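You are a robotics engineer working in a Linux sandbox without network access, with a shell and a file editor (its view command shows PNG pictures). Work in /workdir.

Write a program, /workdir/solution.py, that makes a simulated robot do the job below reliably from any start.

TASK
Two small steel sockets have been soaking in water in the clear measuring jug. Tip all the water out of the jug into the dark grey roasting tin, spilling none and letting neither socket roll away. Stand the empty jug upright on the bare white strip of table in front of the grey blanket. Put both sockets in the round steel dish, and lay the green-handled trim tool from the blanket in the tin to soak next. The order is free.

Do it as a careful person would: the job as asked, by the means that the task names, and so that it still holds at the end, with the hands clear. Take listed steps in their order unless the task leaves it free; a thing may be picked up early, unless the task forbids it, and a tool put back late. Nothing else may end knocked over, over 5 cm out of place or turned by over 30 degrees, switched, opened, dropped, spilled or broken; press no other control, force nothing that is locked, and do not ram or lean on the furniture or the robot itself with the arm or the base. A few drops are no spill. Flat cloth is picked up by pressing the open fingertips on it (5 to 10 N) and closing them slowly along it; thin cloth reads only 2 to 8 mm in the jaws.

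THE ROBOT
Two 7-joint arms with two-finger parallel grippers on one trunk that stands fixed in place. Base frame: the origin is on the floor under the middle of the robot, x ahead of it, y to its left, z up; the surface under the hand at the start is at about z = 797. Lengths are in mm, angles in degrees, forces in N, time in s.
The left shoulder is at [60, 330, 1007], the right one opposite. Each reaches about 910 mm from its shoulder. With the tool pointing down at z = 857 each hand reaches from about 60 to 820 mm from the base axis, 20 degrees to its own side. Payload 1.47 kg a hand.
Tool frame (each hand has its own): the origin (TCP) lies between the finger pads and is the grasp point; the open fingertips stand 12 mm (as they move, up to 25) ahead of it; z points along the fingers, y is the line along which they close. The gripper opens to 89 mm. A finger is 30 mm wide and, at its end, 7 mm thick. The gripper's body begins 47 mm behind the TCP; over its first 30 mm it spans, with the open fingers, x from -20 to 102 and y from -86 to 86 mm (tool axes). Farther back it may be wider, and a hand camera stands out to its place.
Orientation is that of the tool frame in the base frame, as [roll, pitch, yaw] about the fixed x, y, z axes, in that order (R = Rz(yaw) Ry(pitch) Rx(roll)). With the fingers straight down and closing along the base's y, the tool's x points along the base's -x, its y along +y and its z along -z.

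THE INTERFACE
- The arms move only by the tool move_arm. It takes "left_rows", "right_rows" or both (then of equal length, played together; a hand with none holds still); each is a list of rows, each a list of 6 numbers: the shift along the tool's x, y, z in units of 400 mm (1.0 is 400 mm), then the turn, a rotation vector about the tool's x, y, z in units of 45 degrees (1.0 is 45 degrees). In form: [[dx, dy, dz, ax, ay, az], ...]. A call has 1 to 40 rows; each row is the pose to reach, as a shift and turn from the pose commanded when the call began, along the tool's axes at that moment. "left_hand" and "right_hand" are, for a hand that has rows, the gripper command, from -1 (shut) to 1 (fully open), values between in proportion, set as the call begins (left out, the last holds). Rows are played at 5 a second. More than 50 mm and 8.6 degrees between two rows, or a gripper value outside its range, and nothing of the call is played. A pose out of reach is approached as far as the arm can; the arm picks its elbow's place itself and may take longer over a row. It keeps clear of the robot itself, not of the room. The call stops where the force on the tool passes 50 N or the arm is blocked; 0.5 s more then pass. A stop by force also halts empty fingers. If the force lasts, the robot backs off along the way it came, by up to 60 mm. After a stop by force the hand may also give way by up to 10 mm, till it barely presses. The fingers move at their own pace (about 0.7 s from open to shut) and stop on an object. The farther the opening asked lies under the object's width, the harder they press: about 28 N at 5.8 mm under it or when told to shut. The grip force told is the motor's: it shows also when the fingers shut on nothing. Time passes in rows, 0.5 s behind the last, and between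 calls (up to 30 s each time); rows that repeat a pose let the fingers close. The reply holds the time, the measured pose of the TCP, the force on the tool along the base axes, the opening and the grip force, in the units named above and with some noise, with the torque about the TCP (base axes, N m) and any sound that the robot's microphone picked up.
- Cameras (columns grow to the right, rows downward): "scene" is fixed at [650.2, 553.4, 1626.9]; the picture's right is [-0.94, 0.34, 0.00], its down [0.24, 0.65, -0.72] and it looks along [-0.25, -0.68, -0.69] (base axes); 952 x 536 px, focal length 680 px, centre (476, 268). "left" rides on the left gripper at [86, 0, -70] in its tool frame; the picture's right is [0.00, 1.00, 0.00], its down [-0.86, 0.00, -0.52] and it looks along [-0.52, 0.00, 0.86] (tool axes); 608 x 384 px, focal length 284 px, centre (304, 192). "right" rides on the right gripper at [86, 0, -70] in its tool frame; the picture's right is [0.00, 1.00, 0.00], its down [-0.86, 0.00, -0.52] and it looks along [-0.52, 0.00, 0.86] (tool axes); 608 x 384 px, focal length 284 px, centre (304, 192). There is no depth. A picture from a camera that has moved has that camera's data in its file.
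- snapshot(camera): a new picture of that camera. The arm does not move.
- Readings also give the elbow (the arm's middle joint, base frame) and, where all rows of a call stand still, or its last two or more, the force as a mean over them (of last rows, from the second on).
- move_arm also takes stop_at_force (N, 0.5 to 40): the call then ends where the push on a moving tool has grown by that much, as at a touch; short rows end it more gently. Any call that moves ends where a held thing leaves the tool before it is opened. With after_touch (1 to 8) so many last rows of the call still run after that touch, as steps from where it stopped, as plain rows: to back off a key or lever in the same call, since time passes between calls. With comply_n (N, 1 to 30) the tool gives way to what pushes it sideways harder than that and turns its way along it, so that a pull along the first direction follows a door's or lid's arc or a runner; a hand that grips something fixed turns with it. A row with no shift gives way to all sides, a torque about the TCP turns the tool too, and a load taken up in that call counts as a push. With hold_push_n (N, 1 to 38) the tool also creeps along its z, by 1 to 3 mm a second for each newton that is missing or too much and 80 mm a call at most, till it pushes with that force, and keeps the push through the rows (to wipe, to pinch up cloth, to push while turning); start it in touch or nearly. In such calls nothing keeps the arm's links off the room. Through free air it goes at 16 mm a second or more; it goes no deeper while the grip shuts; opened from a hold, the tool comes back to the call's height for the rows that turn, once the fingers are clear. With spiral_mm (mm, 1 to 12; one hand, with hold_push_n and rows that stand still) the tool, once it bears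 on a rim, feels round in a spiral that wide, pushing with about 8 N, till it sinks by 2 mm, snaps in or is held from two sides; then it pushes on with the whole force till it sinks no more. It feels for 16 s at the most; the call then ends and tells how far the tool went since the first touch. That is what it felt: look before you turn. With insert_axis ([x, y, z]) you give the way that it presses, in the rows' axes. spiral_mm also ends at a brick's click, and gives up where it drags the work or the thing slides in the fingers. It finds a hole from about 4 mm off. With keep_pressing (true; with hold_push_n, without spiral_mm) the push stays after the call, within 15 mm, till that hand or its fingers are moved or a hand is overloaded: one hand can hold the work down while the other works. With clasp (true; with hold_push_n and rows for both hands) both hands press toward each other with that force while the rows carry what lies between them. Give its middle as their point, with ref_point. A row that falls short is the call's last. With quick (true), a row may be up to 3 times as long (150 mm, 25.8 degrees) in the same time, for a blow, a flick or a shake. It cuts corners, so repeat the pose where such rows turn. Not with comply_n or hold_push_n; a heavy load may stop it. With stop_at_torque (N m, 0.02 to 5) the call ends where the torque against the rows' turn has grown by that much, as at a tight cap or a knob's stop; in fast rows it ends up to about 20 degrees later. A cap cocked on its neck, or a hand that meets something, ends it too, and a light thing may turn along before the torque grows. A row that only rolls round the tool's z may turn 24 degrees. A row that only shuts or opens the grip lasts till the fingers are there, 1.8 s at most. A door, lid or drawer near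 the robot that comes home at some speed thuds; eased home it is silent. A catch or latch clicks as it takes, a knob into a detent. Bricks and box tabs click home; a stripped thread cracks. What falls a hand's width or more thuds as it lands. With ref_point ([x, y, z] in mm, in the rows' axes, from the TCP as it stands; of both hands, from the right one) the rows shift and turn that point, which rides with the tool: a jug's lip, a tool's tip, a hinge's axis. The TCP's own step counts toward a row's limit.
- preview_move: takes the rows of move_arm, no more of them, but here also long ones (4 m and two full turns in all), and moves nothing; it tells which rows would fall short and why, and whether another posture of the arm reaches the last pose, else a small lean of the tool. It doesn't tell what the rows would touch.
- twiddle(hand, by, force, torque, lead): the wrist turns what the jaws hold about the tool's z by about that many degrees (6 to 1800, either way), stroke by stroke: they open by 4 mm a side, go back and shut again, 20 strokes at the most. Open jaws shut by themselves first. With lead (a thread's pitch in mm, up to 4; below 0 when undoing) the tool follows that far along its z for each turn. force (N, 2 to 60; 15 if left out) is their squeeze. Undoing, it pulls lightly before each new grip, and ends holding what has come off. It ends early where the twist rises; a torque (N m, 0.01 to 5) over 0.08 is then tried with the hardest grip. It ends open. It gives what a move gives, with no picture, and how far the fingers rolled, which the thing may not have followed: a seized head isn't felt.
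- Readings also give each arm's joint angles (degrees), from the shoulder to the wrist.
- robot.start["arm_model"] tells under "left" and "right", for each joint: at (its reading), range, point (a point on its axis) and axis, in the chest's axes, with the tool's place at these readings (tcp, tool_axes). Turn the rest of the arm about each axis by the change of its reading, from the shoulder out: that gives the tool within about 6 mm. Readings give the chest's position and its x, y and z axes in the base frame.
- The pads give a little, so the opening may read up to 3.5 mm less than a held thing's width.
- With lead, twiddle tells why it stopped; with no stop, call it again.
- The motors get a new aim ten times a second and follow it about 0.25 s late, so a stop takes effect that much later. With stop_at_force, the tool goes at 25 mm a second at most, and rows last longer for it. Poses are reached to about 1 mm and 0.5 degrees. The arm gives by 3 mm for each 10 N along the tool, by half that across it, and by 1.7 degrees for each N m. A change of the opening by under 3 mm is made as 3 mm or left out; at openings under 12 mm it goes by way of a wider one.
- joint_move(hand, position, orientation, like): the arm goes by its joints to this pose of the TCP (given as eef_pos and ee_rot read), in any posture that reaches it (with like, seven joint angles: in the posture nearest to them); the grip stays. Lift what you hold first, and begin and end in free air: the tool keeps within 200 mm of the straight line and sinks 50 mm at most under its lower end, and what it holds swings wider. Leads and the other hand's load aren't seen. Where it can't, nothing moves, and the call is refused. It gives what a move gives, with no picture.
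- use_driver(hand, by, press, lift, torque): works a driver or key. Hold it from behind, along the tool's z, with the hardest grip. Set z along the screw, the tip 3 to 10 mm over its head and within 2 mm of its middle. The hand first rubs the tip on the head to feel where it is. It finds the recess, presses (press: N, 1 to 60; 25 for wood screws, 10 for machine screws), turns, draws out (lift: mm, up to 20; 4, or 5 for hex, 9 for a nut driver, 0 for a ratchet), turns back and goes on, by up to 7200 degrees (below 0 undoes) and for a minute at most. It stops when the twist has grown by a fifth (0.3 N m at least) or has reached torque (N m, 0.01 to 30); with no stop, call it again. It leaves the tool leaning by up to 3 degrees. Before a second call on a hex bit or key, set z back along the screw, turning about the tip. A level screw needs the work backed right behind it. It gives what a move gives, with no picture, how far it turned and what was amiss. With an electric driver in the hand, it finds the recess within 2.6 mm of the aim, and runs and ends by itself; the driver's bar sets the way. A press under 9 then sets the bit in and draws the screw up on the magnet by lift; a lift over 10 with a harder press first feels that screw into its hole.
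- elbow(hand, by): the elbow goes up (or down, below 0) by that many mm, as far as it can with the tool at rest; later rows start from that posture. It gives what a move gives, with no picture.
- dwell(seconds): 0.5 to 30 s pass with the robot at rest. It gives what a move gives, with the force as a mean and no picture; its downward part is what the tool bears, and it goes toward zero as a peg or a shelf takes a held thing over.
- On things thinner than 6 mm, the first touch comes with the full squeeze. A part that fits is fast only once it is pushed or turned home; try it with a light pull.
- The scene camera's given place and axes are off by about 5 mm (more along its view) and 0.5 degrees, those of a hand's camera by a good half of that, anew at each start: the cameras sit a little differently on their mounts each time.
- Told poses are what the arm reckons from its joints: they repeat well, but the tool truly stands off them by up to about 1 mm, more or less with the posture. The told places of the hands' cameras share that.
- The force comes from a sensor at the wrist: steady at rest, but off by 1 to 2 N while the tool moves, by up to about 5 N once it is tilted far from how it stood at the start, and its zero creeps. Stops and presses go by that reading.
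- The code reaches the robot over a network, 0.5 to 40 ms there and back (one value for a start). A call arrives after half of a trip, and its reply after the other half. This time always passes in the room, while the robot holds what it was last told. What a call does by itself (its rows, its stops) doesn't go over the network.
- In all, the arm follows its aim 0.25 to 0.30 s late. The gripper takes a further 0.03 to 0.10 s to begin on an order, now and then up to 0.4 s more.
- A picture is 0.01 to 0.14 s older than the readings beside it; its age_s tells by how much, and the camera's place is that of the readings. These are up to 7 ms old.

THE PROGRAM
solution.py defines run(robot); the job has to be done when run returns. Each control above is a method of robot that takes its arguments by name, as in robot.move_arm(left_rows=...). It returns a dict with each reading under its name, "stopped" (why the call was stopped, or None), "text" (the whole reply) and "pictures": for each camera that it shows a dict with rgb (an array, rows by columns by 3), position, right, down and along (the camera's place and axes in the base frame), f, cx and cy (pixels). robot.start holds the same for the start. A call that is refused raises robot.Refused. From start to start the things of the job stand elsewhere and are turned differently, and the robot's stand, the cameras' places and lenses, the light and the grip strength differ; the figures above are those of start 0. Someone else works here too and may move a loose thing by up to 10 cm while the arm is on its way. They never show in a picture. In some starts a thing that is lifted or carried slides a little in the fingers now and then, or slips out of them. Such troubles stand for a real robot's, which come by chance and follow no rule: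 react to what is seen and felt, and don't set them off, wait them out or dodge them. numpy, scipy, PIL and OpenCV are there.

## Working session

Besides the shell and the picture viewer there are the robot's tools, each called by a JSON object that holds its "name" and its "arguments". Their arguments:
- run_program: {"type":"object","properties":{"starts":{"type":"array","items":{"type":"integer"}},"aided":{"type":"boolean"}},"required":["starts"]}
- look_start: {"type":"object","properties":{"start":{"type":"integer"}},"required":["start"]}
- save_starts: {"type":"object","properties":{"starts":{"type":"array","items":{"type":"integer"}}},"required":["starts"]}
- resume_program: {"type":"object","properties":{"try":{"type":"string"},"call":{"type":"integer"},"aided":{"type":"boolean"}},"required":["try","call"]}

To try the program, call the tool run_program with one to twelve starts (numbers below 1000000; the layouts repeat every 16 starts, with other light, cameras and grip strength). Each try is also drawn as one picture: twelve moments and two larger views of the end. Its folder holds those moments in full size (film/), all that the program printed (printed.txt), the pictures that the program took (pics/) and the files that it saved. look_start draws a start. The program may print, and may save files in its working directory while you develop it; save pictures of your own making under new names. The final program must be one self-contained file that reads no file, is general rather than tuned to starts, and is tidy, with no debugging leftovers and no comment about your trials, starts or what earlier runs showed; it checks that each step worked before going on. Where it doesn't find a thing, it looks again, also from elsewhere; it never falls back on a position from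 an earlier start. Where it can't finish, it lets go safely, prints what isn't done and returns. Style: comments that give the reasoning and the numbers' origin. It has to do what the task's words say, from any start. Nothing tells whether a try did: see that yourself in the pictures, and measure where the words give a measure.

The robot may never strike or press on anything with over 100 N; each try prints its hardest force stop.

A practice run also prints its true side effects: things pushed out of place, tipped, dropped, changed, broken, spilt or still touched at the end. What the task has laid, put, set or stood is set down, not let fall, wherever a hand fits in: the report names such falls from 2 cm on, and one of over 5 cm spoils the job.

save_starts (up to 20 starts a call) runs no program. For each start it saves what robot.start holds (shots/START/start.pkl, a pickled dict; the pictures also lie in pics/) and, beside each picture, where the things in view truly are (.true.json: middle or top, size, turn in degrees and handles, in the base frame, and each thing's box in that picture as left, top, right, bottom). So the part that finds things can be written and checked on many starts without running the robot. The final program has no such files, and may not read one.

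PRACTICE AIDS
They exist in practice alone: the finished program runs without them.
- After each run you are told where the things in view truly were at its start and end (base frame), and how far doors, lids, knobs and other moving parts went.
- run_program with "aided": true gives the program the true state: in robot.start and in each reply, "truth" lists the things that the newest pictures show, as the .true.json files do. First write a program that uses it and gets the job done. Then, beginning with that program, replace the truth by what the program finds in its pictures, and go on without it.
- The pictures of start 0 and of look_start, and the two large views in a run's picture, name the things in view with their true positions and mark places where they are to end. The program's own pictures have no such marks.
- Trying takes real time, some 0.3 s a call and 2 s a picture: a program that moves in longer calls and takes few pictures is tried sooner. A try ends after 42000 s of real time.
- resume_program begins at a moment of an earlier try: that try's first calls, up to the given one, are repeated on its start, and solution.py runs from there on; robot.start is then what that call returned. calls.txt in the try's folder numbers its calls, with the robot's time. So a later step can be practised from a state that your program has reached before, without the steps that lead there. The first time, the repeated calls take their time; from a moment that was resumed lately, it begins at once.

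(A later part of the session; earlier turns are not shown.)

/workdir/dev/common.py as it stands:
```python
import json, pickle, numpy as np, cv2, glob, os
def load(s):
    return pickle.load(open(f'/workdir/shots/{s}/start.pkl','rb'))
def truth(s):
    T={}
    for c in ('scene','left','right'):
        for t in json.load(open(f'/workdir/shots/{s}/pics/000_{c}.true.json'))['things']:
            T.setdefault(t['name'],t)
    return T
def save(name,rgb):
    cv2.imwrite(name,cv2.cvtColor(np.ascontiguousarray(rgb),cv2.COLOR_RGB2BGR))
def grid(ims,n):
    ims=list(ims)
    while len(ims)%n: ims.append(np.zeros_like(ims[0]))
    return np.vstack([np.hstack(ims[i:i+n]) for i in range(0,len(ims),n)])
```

View /workdir/dev/g0.png

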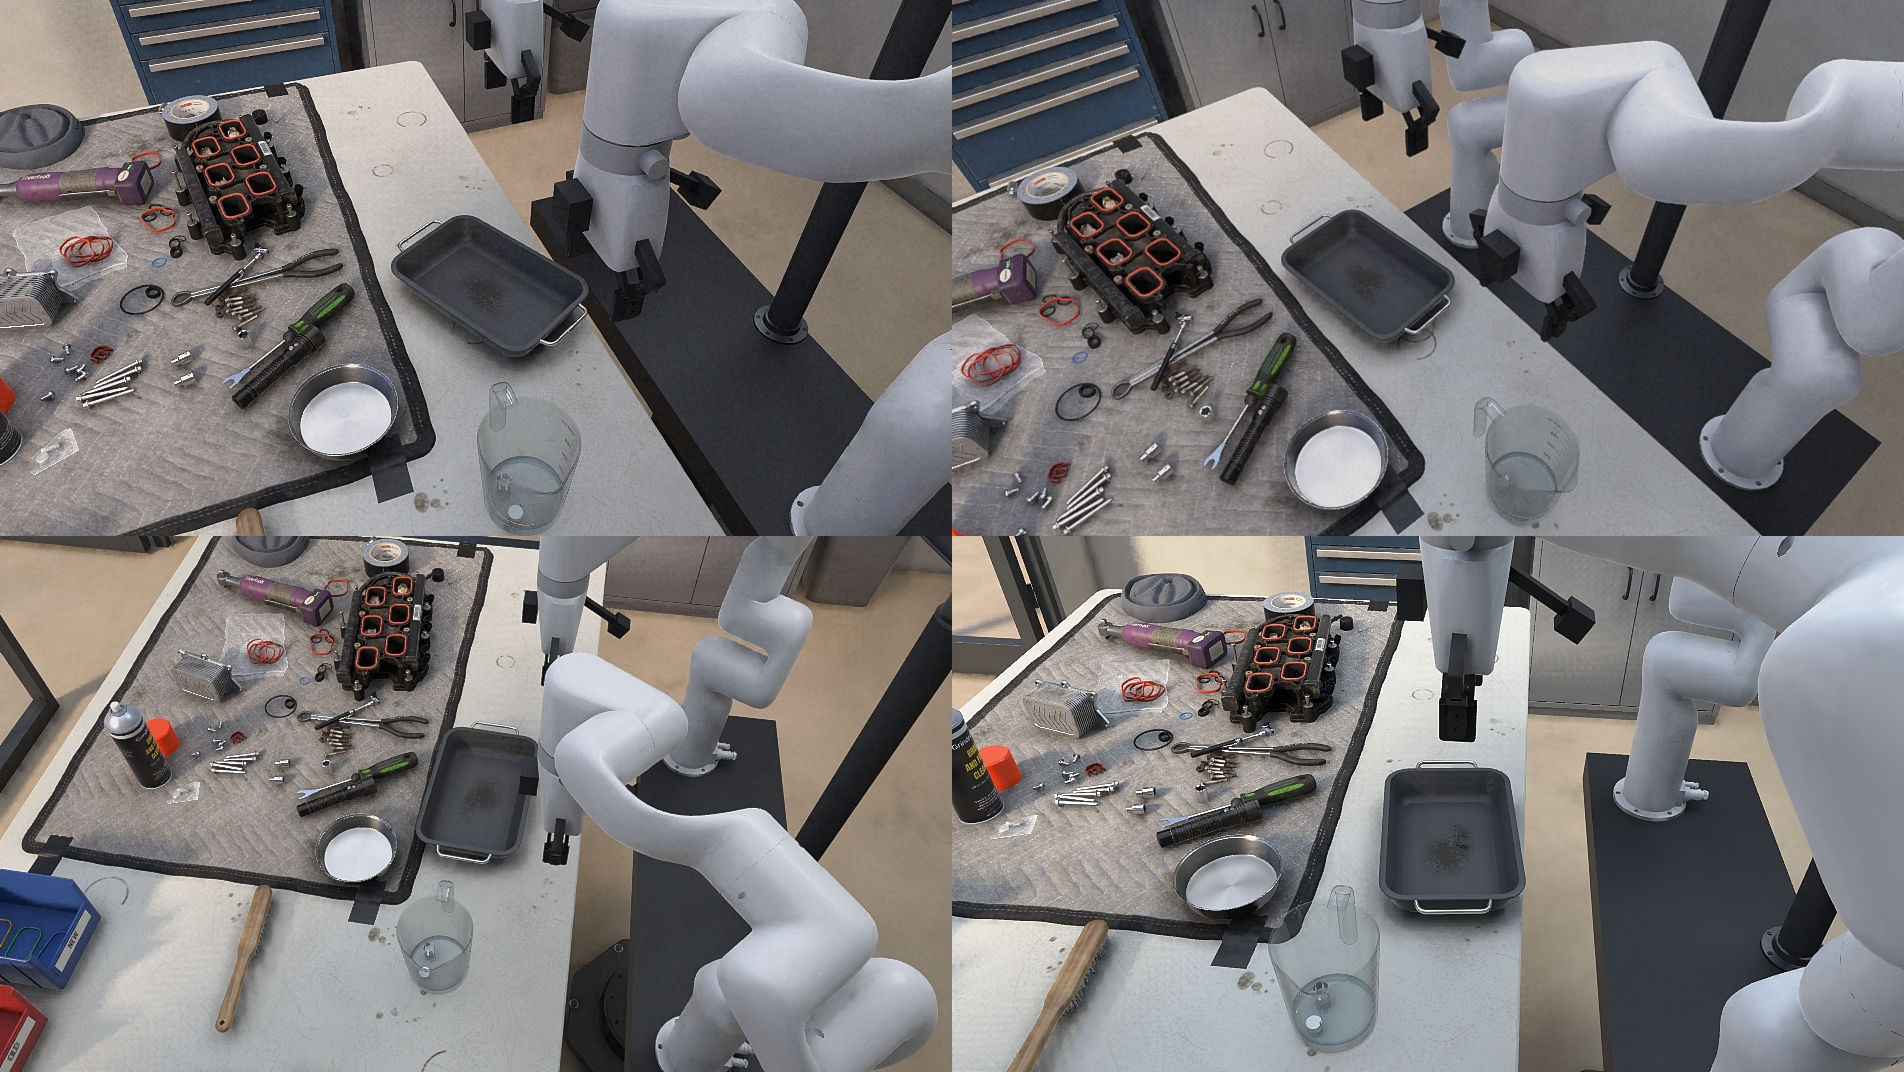

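View /workdir/dev/g1.png

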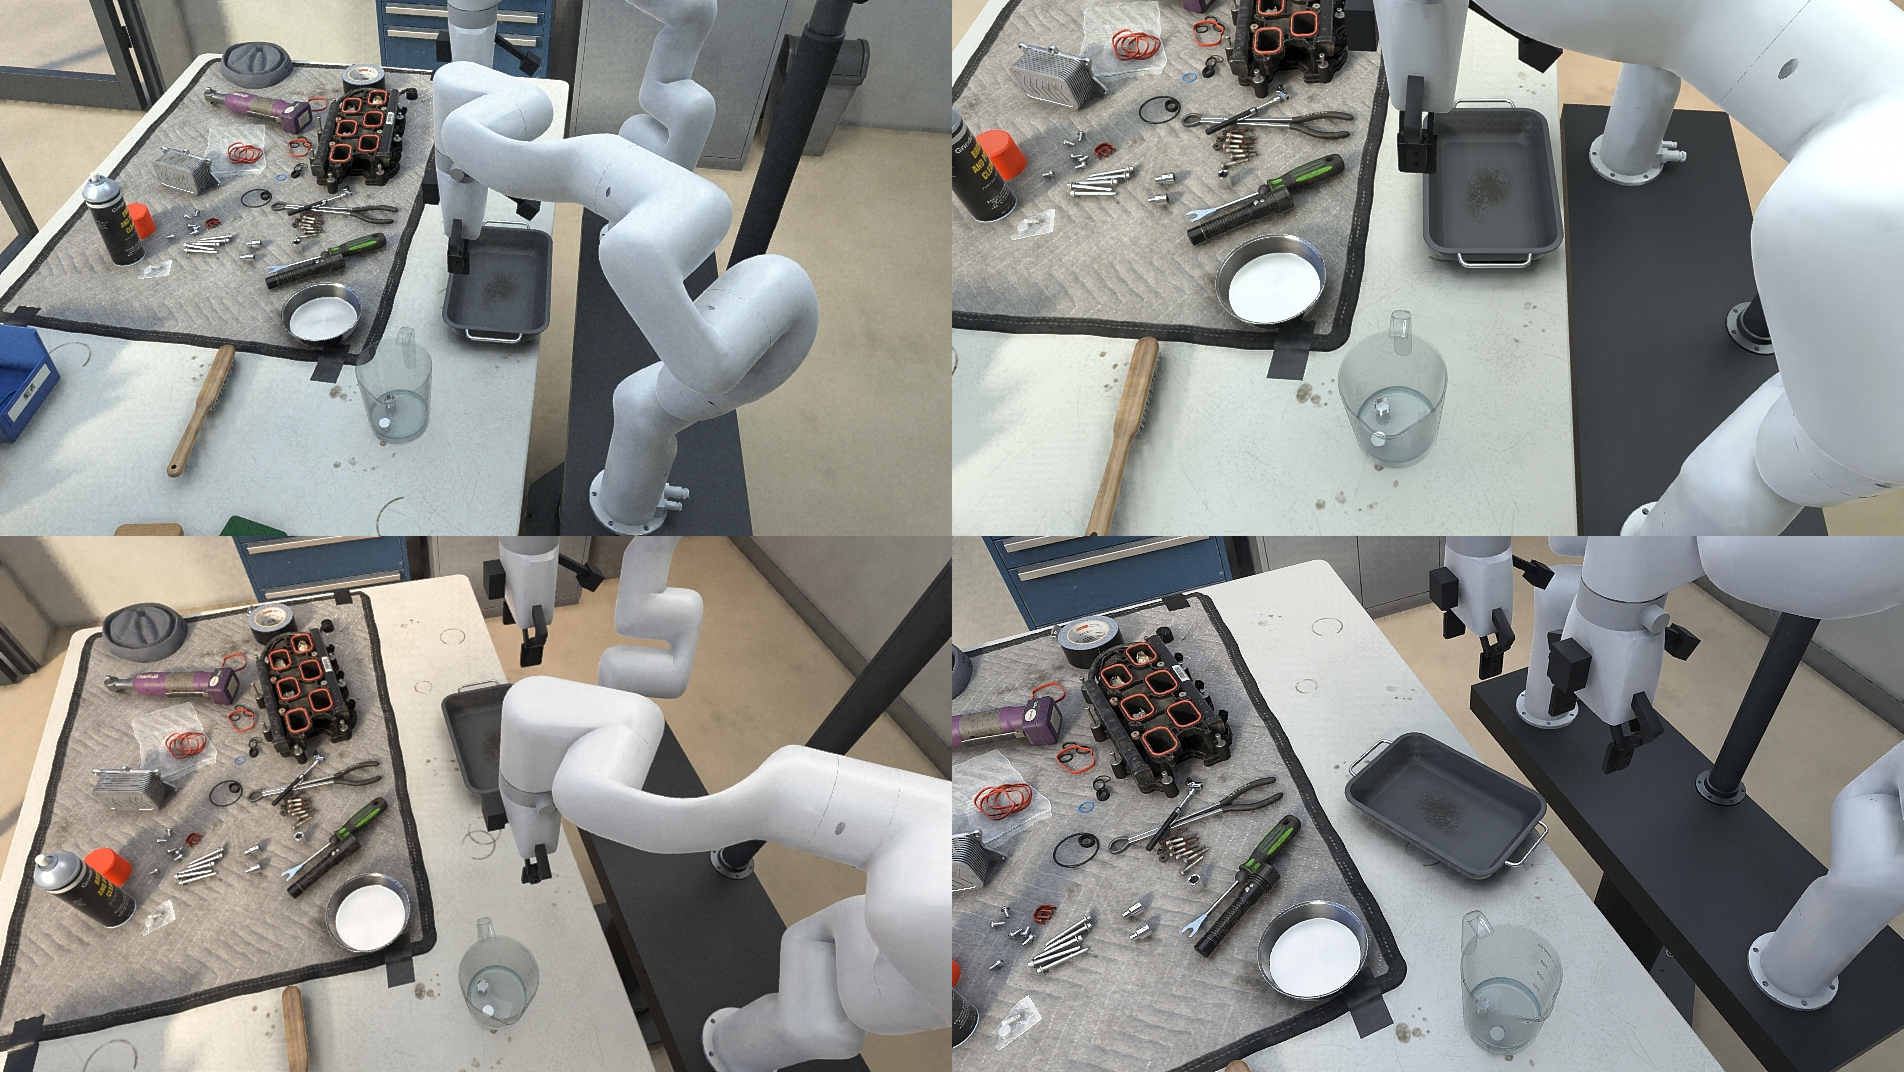

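View /workdir/dev/g3.png

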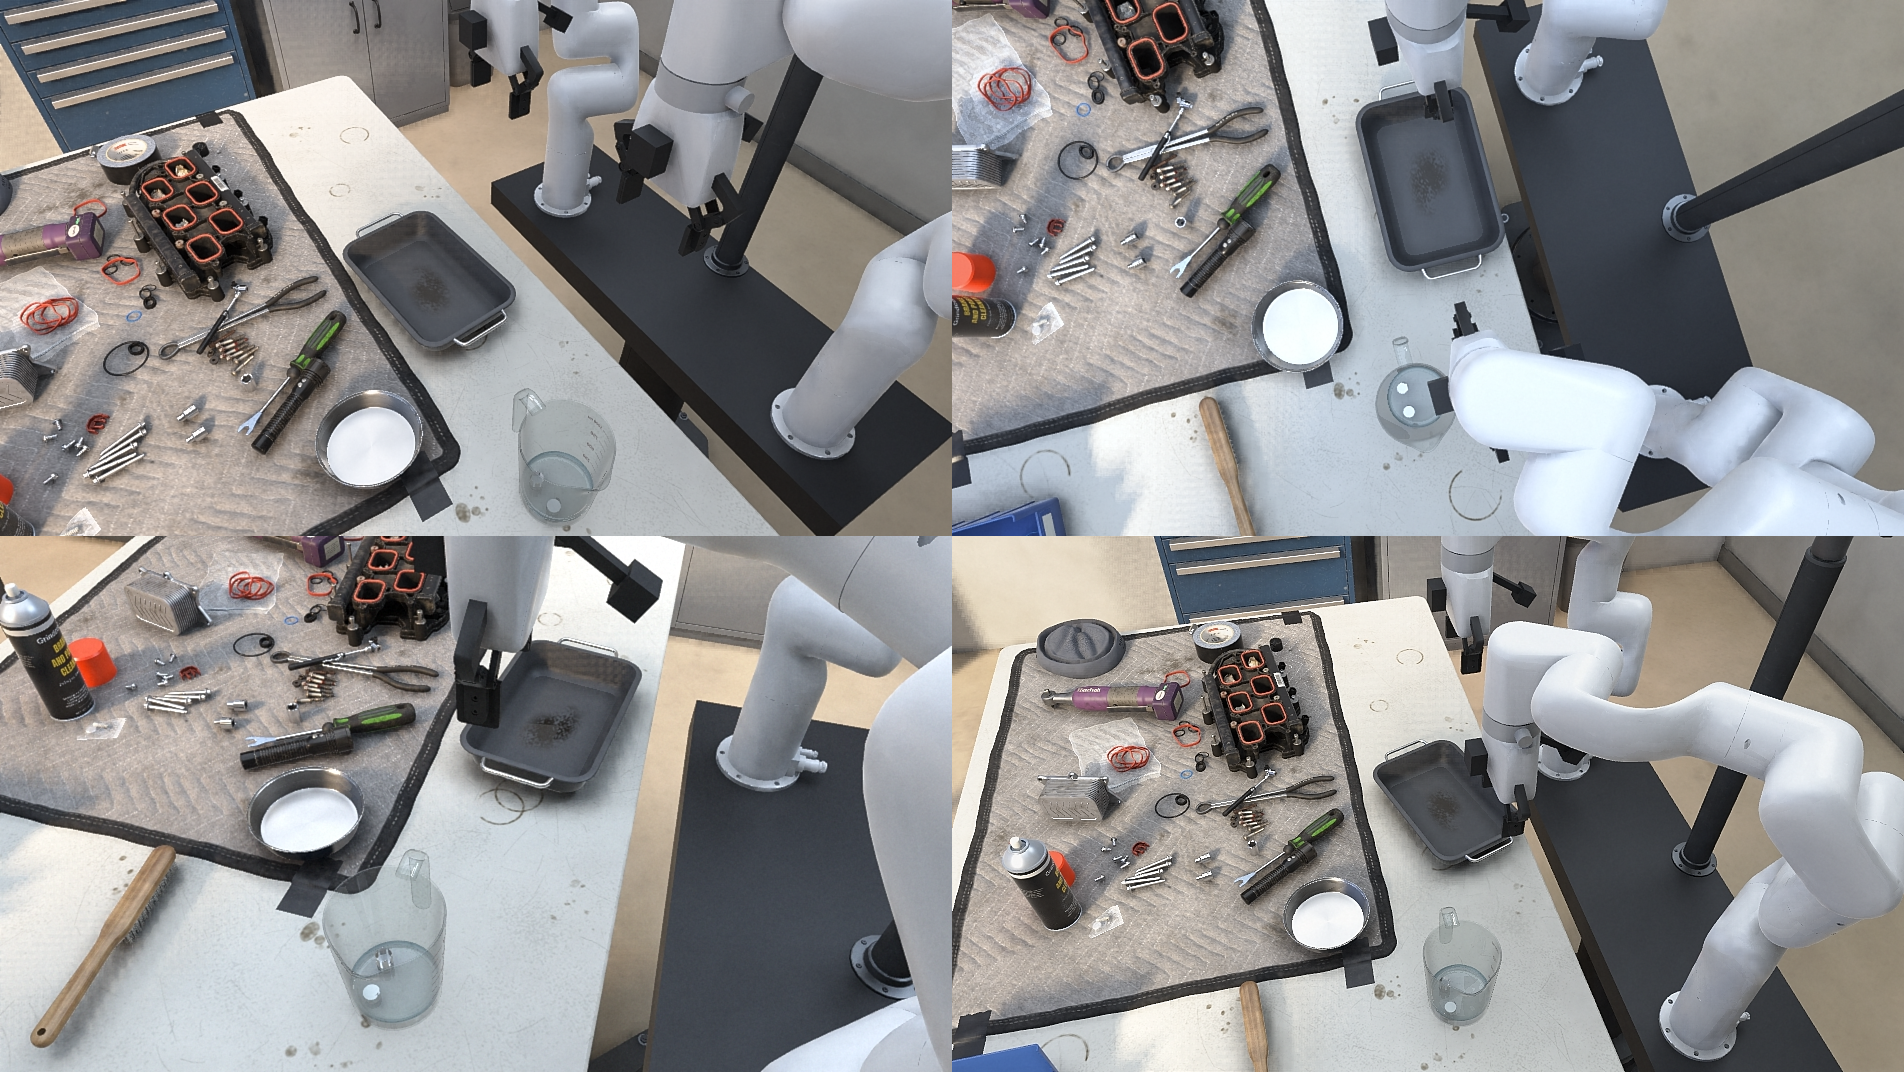

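```bash
cd /workdir/dev; python3 -c "
from common import *
save('h0.png',grid([load(s)['pictures'][c]['rgb'] for c in ('left','right') for s in (1,4,6)],3))
im=load(5)['pictures']['scene']['rgb']
save('z0.png',np.hstack([cv2.resize(im[290:480,360:520],None,fx=4,fy=4,interpolation=cv2.INTER_CUBIC),cv2.resize(im[120:310,210:420],None,fx=4,fy=4,interpolation=cv2.INTER_CUBIC)]))
"
```

```text
(no output)
```

View /workdir/dev/h0.png

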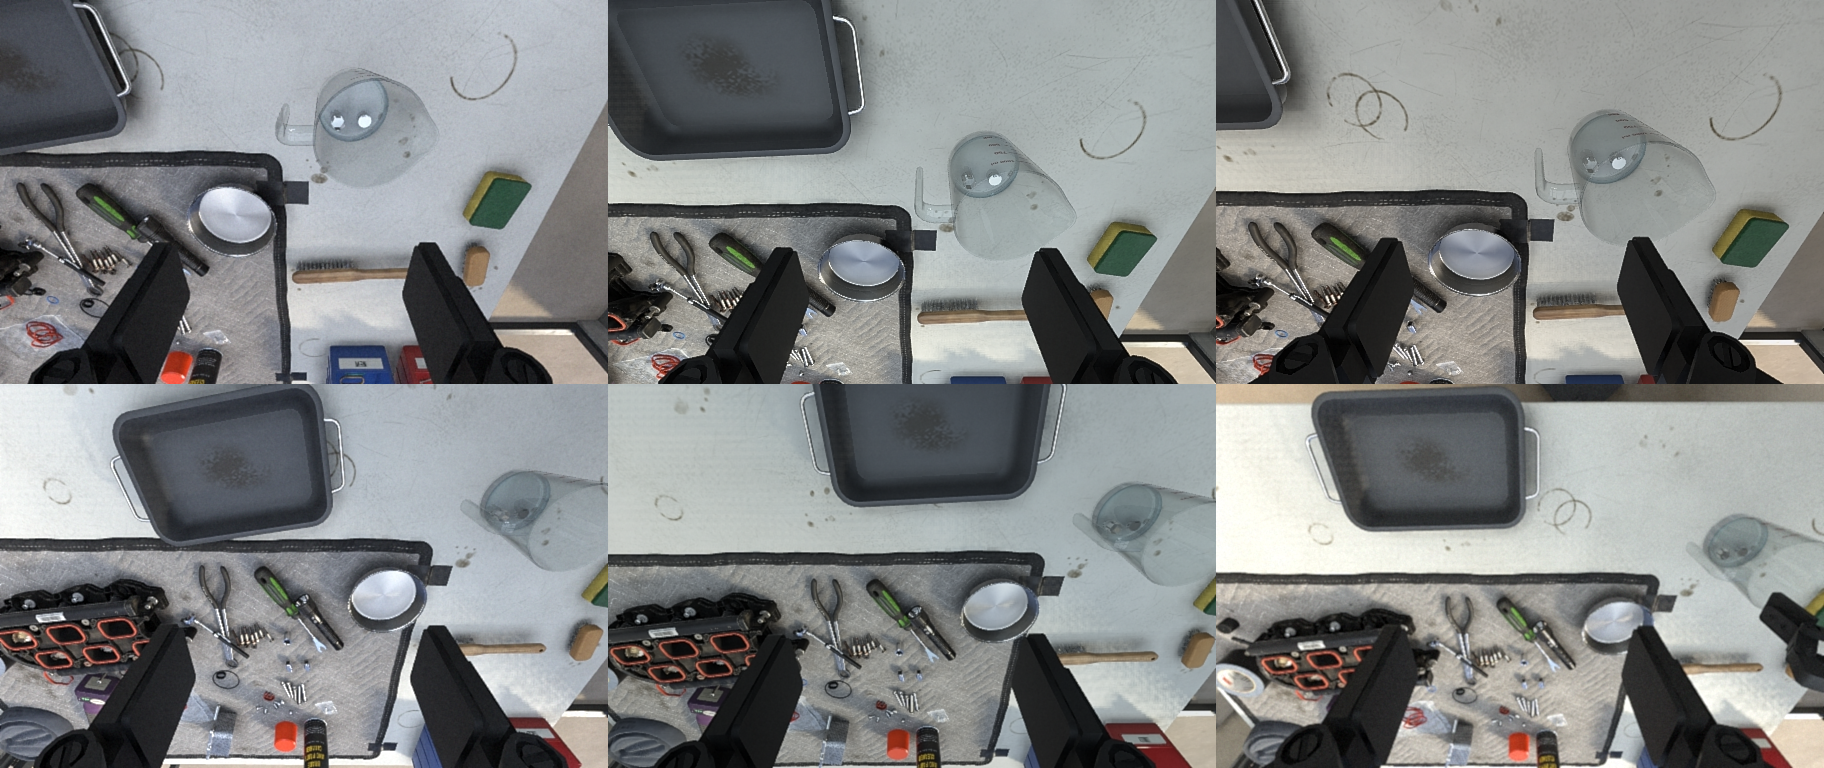

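View /workdir/dev/z0.png

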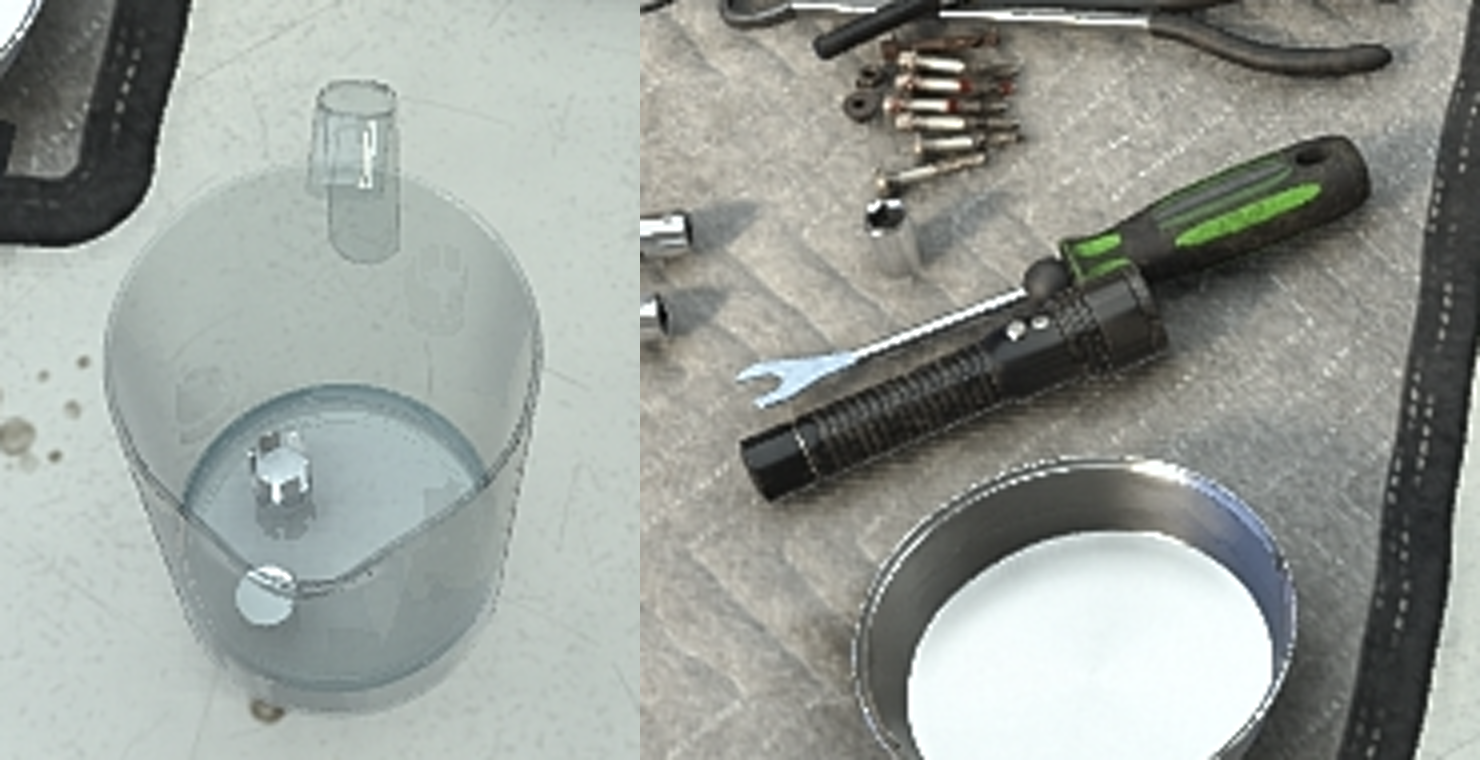

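```bash
cd /workdir/dev; cat > lib0.py <<'E'
import numpy as np, cv2, pickle, json
from scipy.spatial.transform import Rotation as Rot, Slerp
def unit(v):
    v=np.asarray(v,float); return v/np.linalg.norm(v)
def turn(axis,deg): return Rot.from_rotvec(unit(axis)*np.radians(deg)).as_matrix()
X,Y,Z=np.eye(3)
DOWN=np.array([[-1.,0,0],[0,1,0],[0,0,-1]])
CAM_P=np.array([86.,0,-70]); CAM_ALONG=unit([-0.516,0,0.8565]); CAM_RIGHT=np.array([0,1.,0]); CAM_DOWN=np.cross(CAM_ALONG,CAM_RIGHT)
def frame(z,y):
    z=unit(z); y=unit(np.asarray(y,float)-np.dot(y,z)*z); return np.column_stack([np.cross(y,z),y,z])
def cam_pose(eye,target,right=(0,1,0)):
    a=unit(np.asarray(target,float)-eye); r=unit(np.asarray(right,float)-np.dot(right,a)*a); d=np.cross(a,r)
    R=np.column_stack([r,d,a])@np.column_stack([CAM_RIGHT,CAM_DOWN,CAM_ALONG]).T
    return np.asarray(eye,float)-R@CAM_P,R
class Bot:
    def __init__(s,robot):
        s.r=robot; s.last=robot.start; s.n=0; s.truth={}
        s.note(robot.start)
    def note(s,rep):
        if 'left_eef_pos' in rep: s.last=rep
        for t in rep.get('truth',[]) or []:
            if isinstance(t,dict): s.truth[t['name']]=t
        return rep
    def pose(s,h):
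        return np.array(s.last[h+'_eef_pos'],float),Rot.from_euler('xyz',s.last[h+'_ee_rot'],degrees=True).as_matrix()
    def rows(s,h,poses):
        p0,R0=s.pose(h)
        return [[*(R0.T@(p-p0)/400).tolist(),*(Rot.from_matrix(R0.T@R).as_rotvec(degrees=True)/45).tolist()] for p,R in poses]
    def line(s,a,b,step=40,deg=7):
        (p0,R0),(p1,R1)=a,b
        v=Rot.from_matrix(R0.T@R1).as_rotvec()
        n=int(max(1,np.ceil(np.linalg.norm(p1-p0)/step),np.ceil(np.degrees(np.linalg.norm(v))/deg)))
        return [(p0+(p1-p0)*k/n,R0@Rot.from_rotvec(v*k/n).as_matrix()) for k in range(1,n+1)]
    def play(s,h,poses,grip=None,**kw):
        for i in range(0,len(poses),40):
            a={h+'_rows':s.rows(h,poses[i:i+40])}
            if grip is not None: a[h+'_hand']=float(np.clip(grip/44.5-1,-1,1))
            rep=s.note(s.r.move_arm(**a,**kw))
            if rep['stopped']: print('STOP',rep['stopped']); break
        return rep
    def go(s,h,p,R=None,step=40,deg=7,grip=None,**kw):
        a=s.pose(h); R=a[1] if R is None else R
        rep=s.play(h,s.line(a,(np.asarray(p,float),R),step,deg),grip,**kw)
        q,Q=s.pose(h)
        e=np.linalg.norm(q-p); ea=np.degrees(Rot.from_matrix(Q.T@R).magnitude())
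        if e>3 or ea>2: print('short',h,np.round(p),q,round(e,1),round(ea,1))
        return rep
    def grip(s,h,w,n=5):
        return s.play(h,[s.pose(h)]*n,grip=w)
    def snap(s,c,name=None):
        rep=s.note(s.r.snapshot(camera=c)); pic=rep['pictures'][c]
        if name: pickle.dump(pic,open(name+'.pkl','wb'))
        return pic
    def say(s,h,tag=''):
        l=s.last
        print(tag,'t',l['clock'],l[h+'_eef_pos'],l[h+'_ee_rot'],'F',l[h+'_contact_force'],'T',l[h+'_torque'],'w',l[h+'_width'],'g',l[h+'_grip_force'],'q',l[h+'_joint angles'],[x for x in l['text'].split('\n') if 'sound' in x or 'heard' in x])
E
cat > e1.py <<'E'
def run(robot):
    b=Bot(robot)
    print(robot.start.keys()); print(robot.start['truth'])
    J=np.array([450,155,870.])
    b.go('right',[330,-350,1150],DOWN)
    for i,(eye,tg) in enumerate([((450,155,1130),(450,155,800)),((250,155,1020),J),((230,120,940),J+[0,0,-20]),((400,100,1100),(440,100,870))]):
        p,R=cam_pose(np.array(eye,float),tg); print(p)
        if i==2:
            p,R=cam_pose(np.array((230,120,960.)),(450,120,840))
        rep=b.go('left',p,R); b.say('left')
        if i==0: print(rep.keys(),rep['text'],rep['pictures'].keys())
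        b.snap('left',f'jug{i}')
    b.go('left',[300,330,1150],DOWN)
    for i,(eye,tg) in enumerate([((640,-220,1050),(640,-220,800)),((520,-220,1000),(660,-220,800)),((365,-187,1150),(365,-187,800)),((640,-20,1080),(640,-20,800))]):
        p,R=cam_pose(np.array(eye,float),tg); print(p)
        b.go('right',p,R); b.say('right')
        b.snap('right',f'r{i}')
    rep=robot.preview_move(right_rows=[[0,0,-0.1,0,0,0],[0,0,-3,0,0,0]]); print(rep)
E
cat lib0.py e1.py > ../solution.py
```

```text
(no output)
```

{"name": "run_program", "arguments": {"starts": [0], "aided": true}}

```text
start 0: the program ran to its end; ended at 19 s after 19 calls; force stops 0; side effects: none; picture: runs/002_start0/film.png
truly, at the start (base frame, mm): measuring jug middle [450.0, 155.0, 869.0], turned -90.0 degrees; roasting tin middle [365.0, -187.0, 822.0], turned -62.0 degrees; bare table strip top [375.0, -250.0, 797.0], turned -90.0 degrees; 17 mm socket middle [470.0, 150.0, 815.0], turned -90.0 degrees; steel parts dish middle [640.0, -20.0, 821.0], turned -90.0 degrees; trim clip tool middle [686.0, -202.0, 813.0], turned -90.0 degrees
truly, at the end (base frame, mm): measuring jug middle [450.0, 155.0, 869.0], turned -90.0 degrees; roasting tin middle [365.0, -187.0, 822.0], turned -62.0 degrees; bare table strip top [375.0, -250.0, 797.0], turned -90.0 degrees; 17 mm socket middle [470.0, 150.0, 815.0], turned -90.0 degrees; steel parts dish middle [640.0, -20.0, 821.0], turned -90.0 degrees; trim clip tool middle [686.0, -202.0, 813.0], turned -90.0 degrees; flashlight button middle [691.0, -157.0, 834.0], slid to -0.0 (shut 0.0, open 2.0); flashlight middle [706.0, -148.0, 817.0], turned -58.0 degrees; lockout tail cap middle [773.0, -105.0, 813.0],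 turned to 0.0 degrees (shut 0.0, open 90.0); 13 mm hex socket middle [757.0, -217.0, 813.0], turned 110.0 degrees; star-drive screw middle [753.0, -262.0, 806.0], turned -152.0 degrees; star-drive screw middle [742.0, -279.0, 806.0], turned -163.0 degrees; rusty hex screw middle [749.0, -289.0, 806.0], turned -172.0 degrees; rusty hex screw middle [756.0, -298.0, 806.0], turned -171.0 degrees; rusty hex screw middle [754.0, -310.0, 806.0], turned -176.0 degrees; hose pliers middle [722.0, -348.0, 805.0], turned -90.0 degrees
truly, parts that move: lockout tail cap turns from 0 (shut) to 90 (open) degrees: 0 at the start, 0 to 0 on the way, 0 at the end; pliers handle turns from 0 (shut) to 22 (open) degrees: -0 at the start, -0 to -0 on the way, -0 at the end; flashlight button slides from 0 (shut) to 2 (open) mm: -0 at the start, -0 to -0 on the way, -0 at the end; near left captive bolt slides from 0 (shut) to 10 (open) mm: -0 at the start, -0 to -0 on the way, -0 at the end
r posture reaches the last pose from here)', 'truth': [{'name': 'measuring jug', 'centre': [450.0, 155.0, 869.0], 'size': [173.0, 120.0, 145.0], 'yaw': -90.0, 'tilt': 0, 'foot_top_z': [797.0, 942.0], 'handles': [[450.0, 75.0, 877.0]]}, {'name': 'roasting tin', 'centre': [365.0, -187.0, 822.0], 'size': [340.0, 200.0, 50.0], 'yaw': -62.0, 'tilt': 0, 'foot_top_z': [797.0, 847.0], 'handles': [[287.0, -40.0, 844.0], [443.0, -335.0, 844.0]]}, {'name': 'bare table strip', 'top': [375.0, -250.0, 797.0], 'size': [1540.0, 270.0], 'yaw': -90.0}, {'name': '17 mm socket', 'centre': [470.0, 150.0, 815.0], 'size': [24.0, 21.0, 28.0], 'yaw': -90.0, 'tilt': 0, 'foot_top_z': [801.0, 829.0]}, {'name': 'steel parts dish', 'centre': [640.0, -20.0, 821.0], 'size': [150.0, 146.0, 42.0], 'yaw': -90.0, 'tilt': 0, 'foot_top_z':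 [800.0, 842.0]}, {'name': 'trim clip tool', 'centre': [686.0, -202.0, 813.0], 'size': [146.0, 222.0, 30.0], 'yaw': -90.0, 'tilt': 2, 'foot_top_z': [794.0, 832.0]}, {'name': 'flashlight button', 'centre': [691.0, -157.0, 834.0], 'moves': 'slides', 'axis': [-0.04, -0.03, -1.0], 'now': -0.0, 'shut_open': [0.0, 2.0]}, {'name': 'flashlight', 'centre': [706.0, -148.0, 817.0], 'size': [37.0, 37.0, 136.0], 'yaw': -58.0, 'tilt': 87, 'foot_top_z': [795.0, 839.0]}, {'name': 'lockout tail cap', 'centre': [773.0, -105.0, 813.0], 'moves': 'turns', 'axis': [-0.84, -0.54, 0.05], 'pivot': [781.0, -100.0, 812.0], 'now': 0.0, 'shut_open': [0.0, 90.0]}, {'name': '13 mm hex socket', 'centre': [757.0, -217.0, 813.0], 'size': [18.0, 19.0, 26.0], 'yaw': 110.0, 'tilt': 0, 'foot_top_z': [800.0, 826.0]}, {'name': 'star-drive screw', 'centre': [753.0, -262.0, 806.0], 'size': [46.0, 12.0, 12.0], 'yaw': -152.0, 'tilt': 0, 'foot_top_z': [800.0, 812.0]}, {'name': 'star-drive screw', 'centre': [742.0, -279.0, 806.0], 'size': [46.0, 12.0, 12.0], 'yaw': -163.0, 'tilt': 0, 'foot_top_z': [800.0, 812.0]}, {'name': 'rusty hex screw', 'centre': [749.0, -289.0, 806.0], 'size': [49.0, 12.0, 12.0], 'yaw': -172.0, 'tilt': 1, 'foot_top_z': [800.0, 812.0]}, {'name': 'rusty hex screw', 'centre': [756.0, -298.0, 806.0], 'size': [49.0, 12.0, 12.0], 'yaw': -171.0, 'tilt': 1, 'foot_top_z': [800.0, 812.0]}, {'name': 'rusty hex screw', 'centre': [754.0, -310.0, 806.0], 'size': [49.0, 12.0, 12.0], 'yaw': -176.0, 'tilt': 0, 'foot_top_z': [800.0, 812.0]}, {'name': 'hose pliers', 'centre': [722.0, -348.0, 805.0], 'size': [41.0, 284.0, 12.0], 'yaw': -90.0, 'tilt': 1, 'foot_top_z': [798.0, 812.0]}], 'pictures': {}}
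```

```bash
cd /workdir; ls -R runs/002_start0 | head -50; cut -c1-420 runs/002_start0/printed.txt | grep -v "^\[{'name" | head -70; cat runs/002_start0/calls.txt | cut -c1-150 | head -8
```

```text
runs/002_start0:
calls.txt
film
film.png
jug0.pkl
jug1.pkl
jug2.pkl
jug3.pkl
pics
printed.txt
r0.pkl
r1.pkl
r2.pkl
r3.pkl
solution.py

runs/002_start0/film:
00_0s.png
01_0s.png
02_5s.png
03_5s.png
04_5s.png
05_10s.png
06_10s.png
07_17s.png
08_17s.png
09_17s.png
10_19s.png
11_19s.png

runs/002_start0/pics:
000_left.json
000_left.png
000_right.json
000_right.png
000_scene.json
000_scene.png
003_left.json
003_left.png
006_left.json
006_left.png
008_left.json
008_left.png
010_left.json
010_left.png
014_right.json
014_right.png
016_right.json
016_right.png
019_right.json
dict_keys(['stopped', 'text', 'clock', 'left_eef_pos', 'left_ee_rot', 'left_contact_force', 'left_torque', 'left_width', 'left_grip_force', 'left_joint angles', 'left_elbow', 'right_eef_pos', 'right_ee_rot', 'right_contact_force', 'right_torque', 'right_width', 'right_grip_force', 'right_joint angles', 'right_elbow', 'chest position', 'chest axes', 'truth', 'pictures', 'arm_model'])
[ 487.5418486   155.         1025.66108298]
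 t 2.9 [488.5, 156.3, 1026.7] [-179.7, -31.1, 179.8] F [0.1, -2.8, -0.2] T [0.33, 0.02, -0.21] w 88.7 g 0.0 q [47.9, 29.8, -44.4, 74.5, 23.5, 114.6, -174.5] []
dict_keys(['stopped', 'text', 'clock', 'left_eef_pos', 'left_ee_rot', 'left_contact_force', 'left_torque', 'left_width', 'left_grip_force', 'left_joint angles', 'left_elbow', 'right_eef_pos', 'right_ee_rot', 'right_contact_force', 'right_torque', 'right_width', 'right_grip_force', 'right_joint angles', 'right_elbow', "left joints allow a turn about the tool's z of", 'chest position', 'chest axes', 'truth', 'pictures'
left_eef_pos: [488.5, 156.3, 1026.7]
left_ee_rot: [-179.7, -31.1, 179.8]
left_contact_force: [0.1, -2.8, -0.2]
left_torque: [0.33, 0.02, -0.21]
left_width: 88.7
left_grip_force: 0.0
left_joint angles: [47.9, 29.8, -44.4, 74.5, 23.5, 114.6, -174.5]
left_elbow: [206.9, 223.1, 1243.0]
right_eef_pos: [329.7, -349.6, 1149.6]
right_ee_rot: [180.0, 0.1, 180.0]
right_contact_force: [-0.2, 0.3, 0.3]
right_torque: [-0.04, -0.04, 0.0]
right_width: 88.7
right_grip_force: 0.0
right_joint angles: [61.7, -51.6, -32.1, 116.9, -26.0, 108.0, -148.2]
right_elbow: [-11.1, -521.1, 1224.2]
left joints allow a turn about the tool's z of: [0.0, -360.0]
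chest position: [0.1, -0.0, 1007.0]
chest axes: [[1.0, 0.0, -0.0001], [0.0, 1.0, 0.0], [0.0001, 0.0, 1.0]] dict_keys([])
[355.99624277 155.         987.43012867]
 t 5.1 [355.3, 154.3, 986.4] [179.8, 22.3, -179.8] F [0.0, 2.1, 0.2] T [-0.28, 0.01, -0.13] w 88.7 g 0.0 q [61.4, -42.4, -20.0, 152.7, -35.5, 56.4, -118.1] []
[339.75497245 135.19960837 935.66203646]
 t 6.1 [338.8, 120.4, 942.4] [180.0, 30.1, 180.0] F [0.2, 2.5, -0.3] T [-0.31, 0.03, -0.19] w 88.7 g 0.0 q [59.1, -37.6, -12.3, 160.3, -44.7, 44.1, -102.5] []
[ 454.86422315  100.         1003.63653691]
 t 8.3 [455.2, 98.4, 1004.3] [-179.8, -21.1, 179.6] F [0.1, -1.7, 0.0] T [0.23, 0.04, -0.1] w 88.7 g 0.0 q [65.3, 17.1, -46.7, 93.4, 18.7, 95.2, -164.3] []
[ 677.5418486  -220.          945.66108298]
short right [ 678. -220.  946.] [ 621.6 -240.1  977.7] 67.5 5.3
 t 13.4 [621.6, -240.1, 977.7] [180.0, -25.8, -179.9] F [0.1, 0.1, 0.2] T [0.01, 0.03, 0.05] w 88.7 g 0.1 q [175.1, -62.6, -123.9, 26.8, -39.4, 125.3, -159.0] []
[ 610.58992069 -220.          936.05106514]
 t 15.1 [610.0, -220.0, 936.9] [-179.8, 3.7, 179.7] F [-0.1, 0.1, 0.0] T [-0.02, -0.01, -0.01] w 88.7 g 0.1 q [130.6, -55.3, -91.7, 98.1, -58.6, 81.5, -133.1] []
[ 402.5418486  -187.         1045.66108298]
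 t 16.9 [402.2, -188.9, 1045.4] [179.8, -30.7, -179.7] F [0.3, -0.1, 0.3] T [0.03, 0.04, 0.04] w 88.7 g 0.1 q [126.2, -49.2, -78.4, 97.8, -23.0, 112.4, -124.7] []
[677.5418486  -20.         975.66108298]
short right [678. -20. 976.] [ 545.4 -100.4 1007.6] 157.9 0.3
 t 18.5 [545.4, -100.4, 1007.6] [179.7, -31.0, -179.8] F [0.2, 0.0, 0.1] T [0.05, 0.03, 0.04] w 88.7 g 0.0 q [175.1, -64.5, -96.1, 41.3, -44.4, 127.8, -131.2] []
{'stopped': None, 'text': 'right hand would fall short: row 1, 2 (row 1: joint 1 at its end (1 is at the shoulder); short by 38.0 mm and 0.0 degrees; no clear posture reaches the last pose from here)', 'right hand would fall short': 'row 1, 2 (row 1: joint 1 at its end (1 is at the shoulder); short by 38.0 mm and 0.0 degrees; no clear posture reaches the last pose from here)', 'truth': [{'name': 'measuring jug', 'cen
1 1.4 s move_arm
2 2.9 s move_arm
3 3.0 s snapshot
4 5.1 s move_arm
5 5.1 s snapshot
6 6.1 s move_arm
7 6.1 s snapshot
8 8.3 s move_arm
```

```bash
cd /workdir/dev; python3 -c "
from common import *
R='../runs/002_start0/'
L=lambda n:pickle.load(open(R+n+'.pkl','rb'))['rgb']
save('a.png',grid([cv2.resize(L(n),None,fx=1.5,fy=1.5,interpolation=cv2.INTER_CUBIC) for n in ['jug0','jug1','jug2','r1']],2))
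"
```

```text
(no output)
```

View /workdir/dev/a.png

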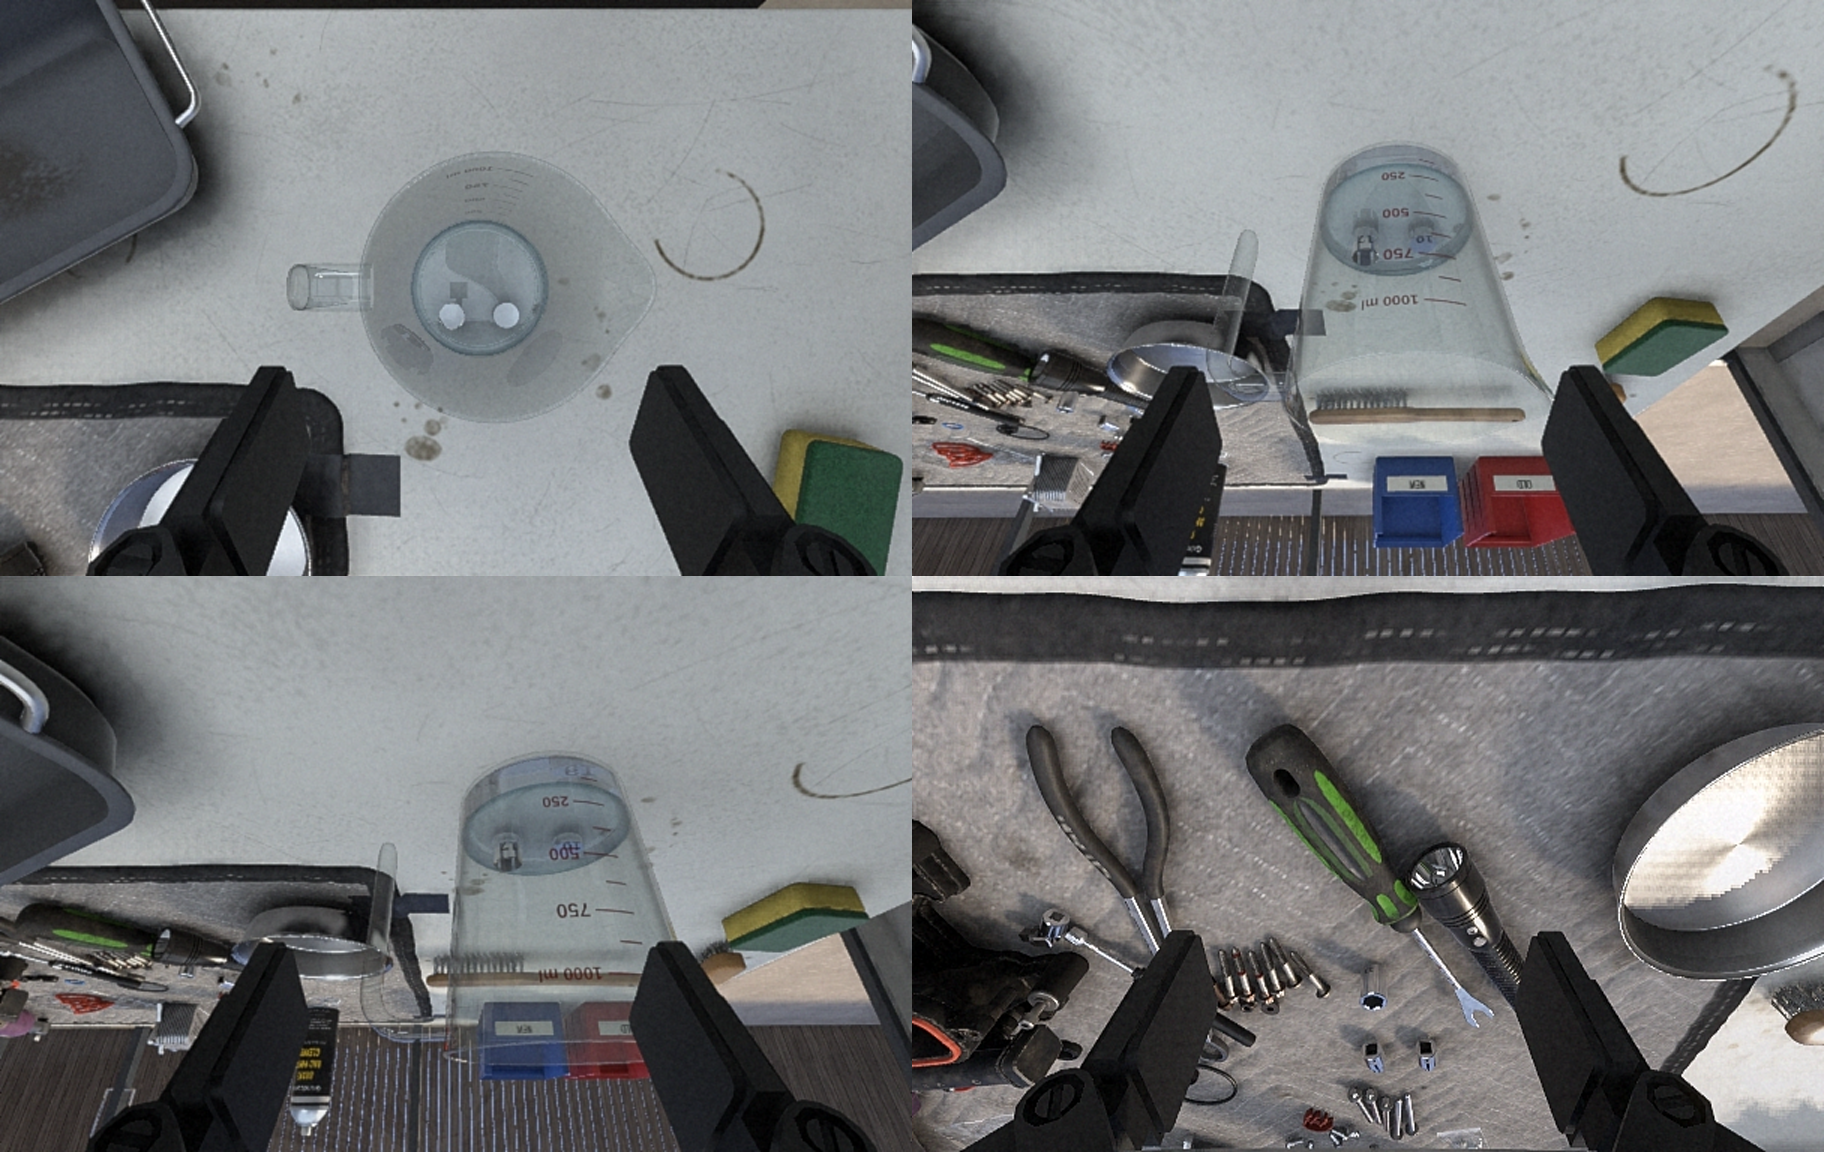

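```bash
cd /workdir/dev; cat >> common.py <<'E'
def proj(pic,P):
    d=np.asarray(P,float)-pic['position']; z=d@pic['along']
    return np.stack([pic['cx']+pic['f']*(d@pic['right'])/z,pic['cy']+pic['f']*(d@pic['down'])/z],-1)
def ray(pic,u,v):
    return pic['along']+np.multiply.outer((np.asarray(u)-pic['cx'])/pic['f'],pic['right'])+np.multiply.outer((np.asarray(v)-pic['cy'])/pic['f'],pic['down'])
def onplane(pic,u,v,val,ax=2):
    r=ray(pic,u,v); return pic['position']+r*((val-pic['position'][ax])/r[...,ax])[...,None]
def ortho(pic,o,e1,e2,n1,n2,s):
    a,b=np.meshgrid(np.arange(n1)*s,np.arange(n2)*s)
    P=np.asarray(o,float)+a[...,None]*np.asarray(e1,float)+b[...,None]*np.asarray(e2,float)
    uv=proj(pic,P).astype(np.float32)
    return cv2.remap(pic['rgb'],uv[...,0]-.5,uv[...,1]-.5,cv2.INTER_CUBIC)
def ticks(im,s,a0,b0,sa=1,sb=1,step=10):
    im=im.copy()
    for k in range(0,int(im.shape[1]*s),step):
        x=int(k/s); cv2.line(im,(x,0),(x,im.shape[0]),(255,255,0),1) if k%50==0 else cv2.line(im,(x,0),(x,12),(255,0,0),1)
        if k%50==0: cv2.putText(im,str(a0+sa*k),(x+2,24),0,.5,(255,0,0),1)
    for k in range(0,int(im.shape[0]*s),step):
        x=int(k/s); cv2.line(im,(0,x),(im.shape[1],x),(255,255,0),1) if k%50==0 else cv2.line(im,(0,x),(12,x),(255,0,0),1)
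        if k%50==0: cv2.putText(im,str(b0+sb*k),(14,x+14),0,.5,(255,0,0),1)
    return im
E
python3 -c "
from common import *
R='../runs/002_start0/'
L=lambda n:pickle.load(open(R+n+'.pkl','rb'))
s=.25
def st(im): return np.clip((im.astype(float)-110)*2.6,0,255).astype(np.uint8)
a=ticks(st(ortho(L('jug0'),(350,50,942),(0,1,0),(1,0,0),840,720,s)),s,50,350)
b=ticks(st(ortho(L('jug2'),(450,50,960),(0,1,0),(0,0,-1),840,720,s)),s,50,960,1,-1)
save('a.png',np.hstack([a,b]))
"
```

```text
(no output)
```

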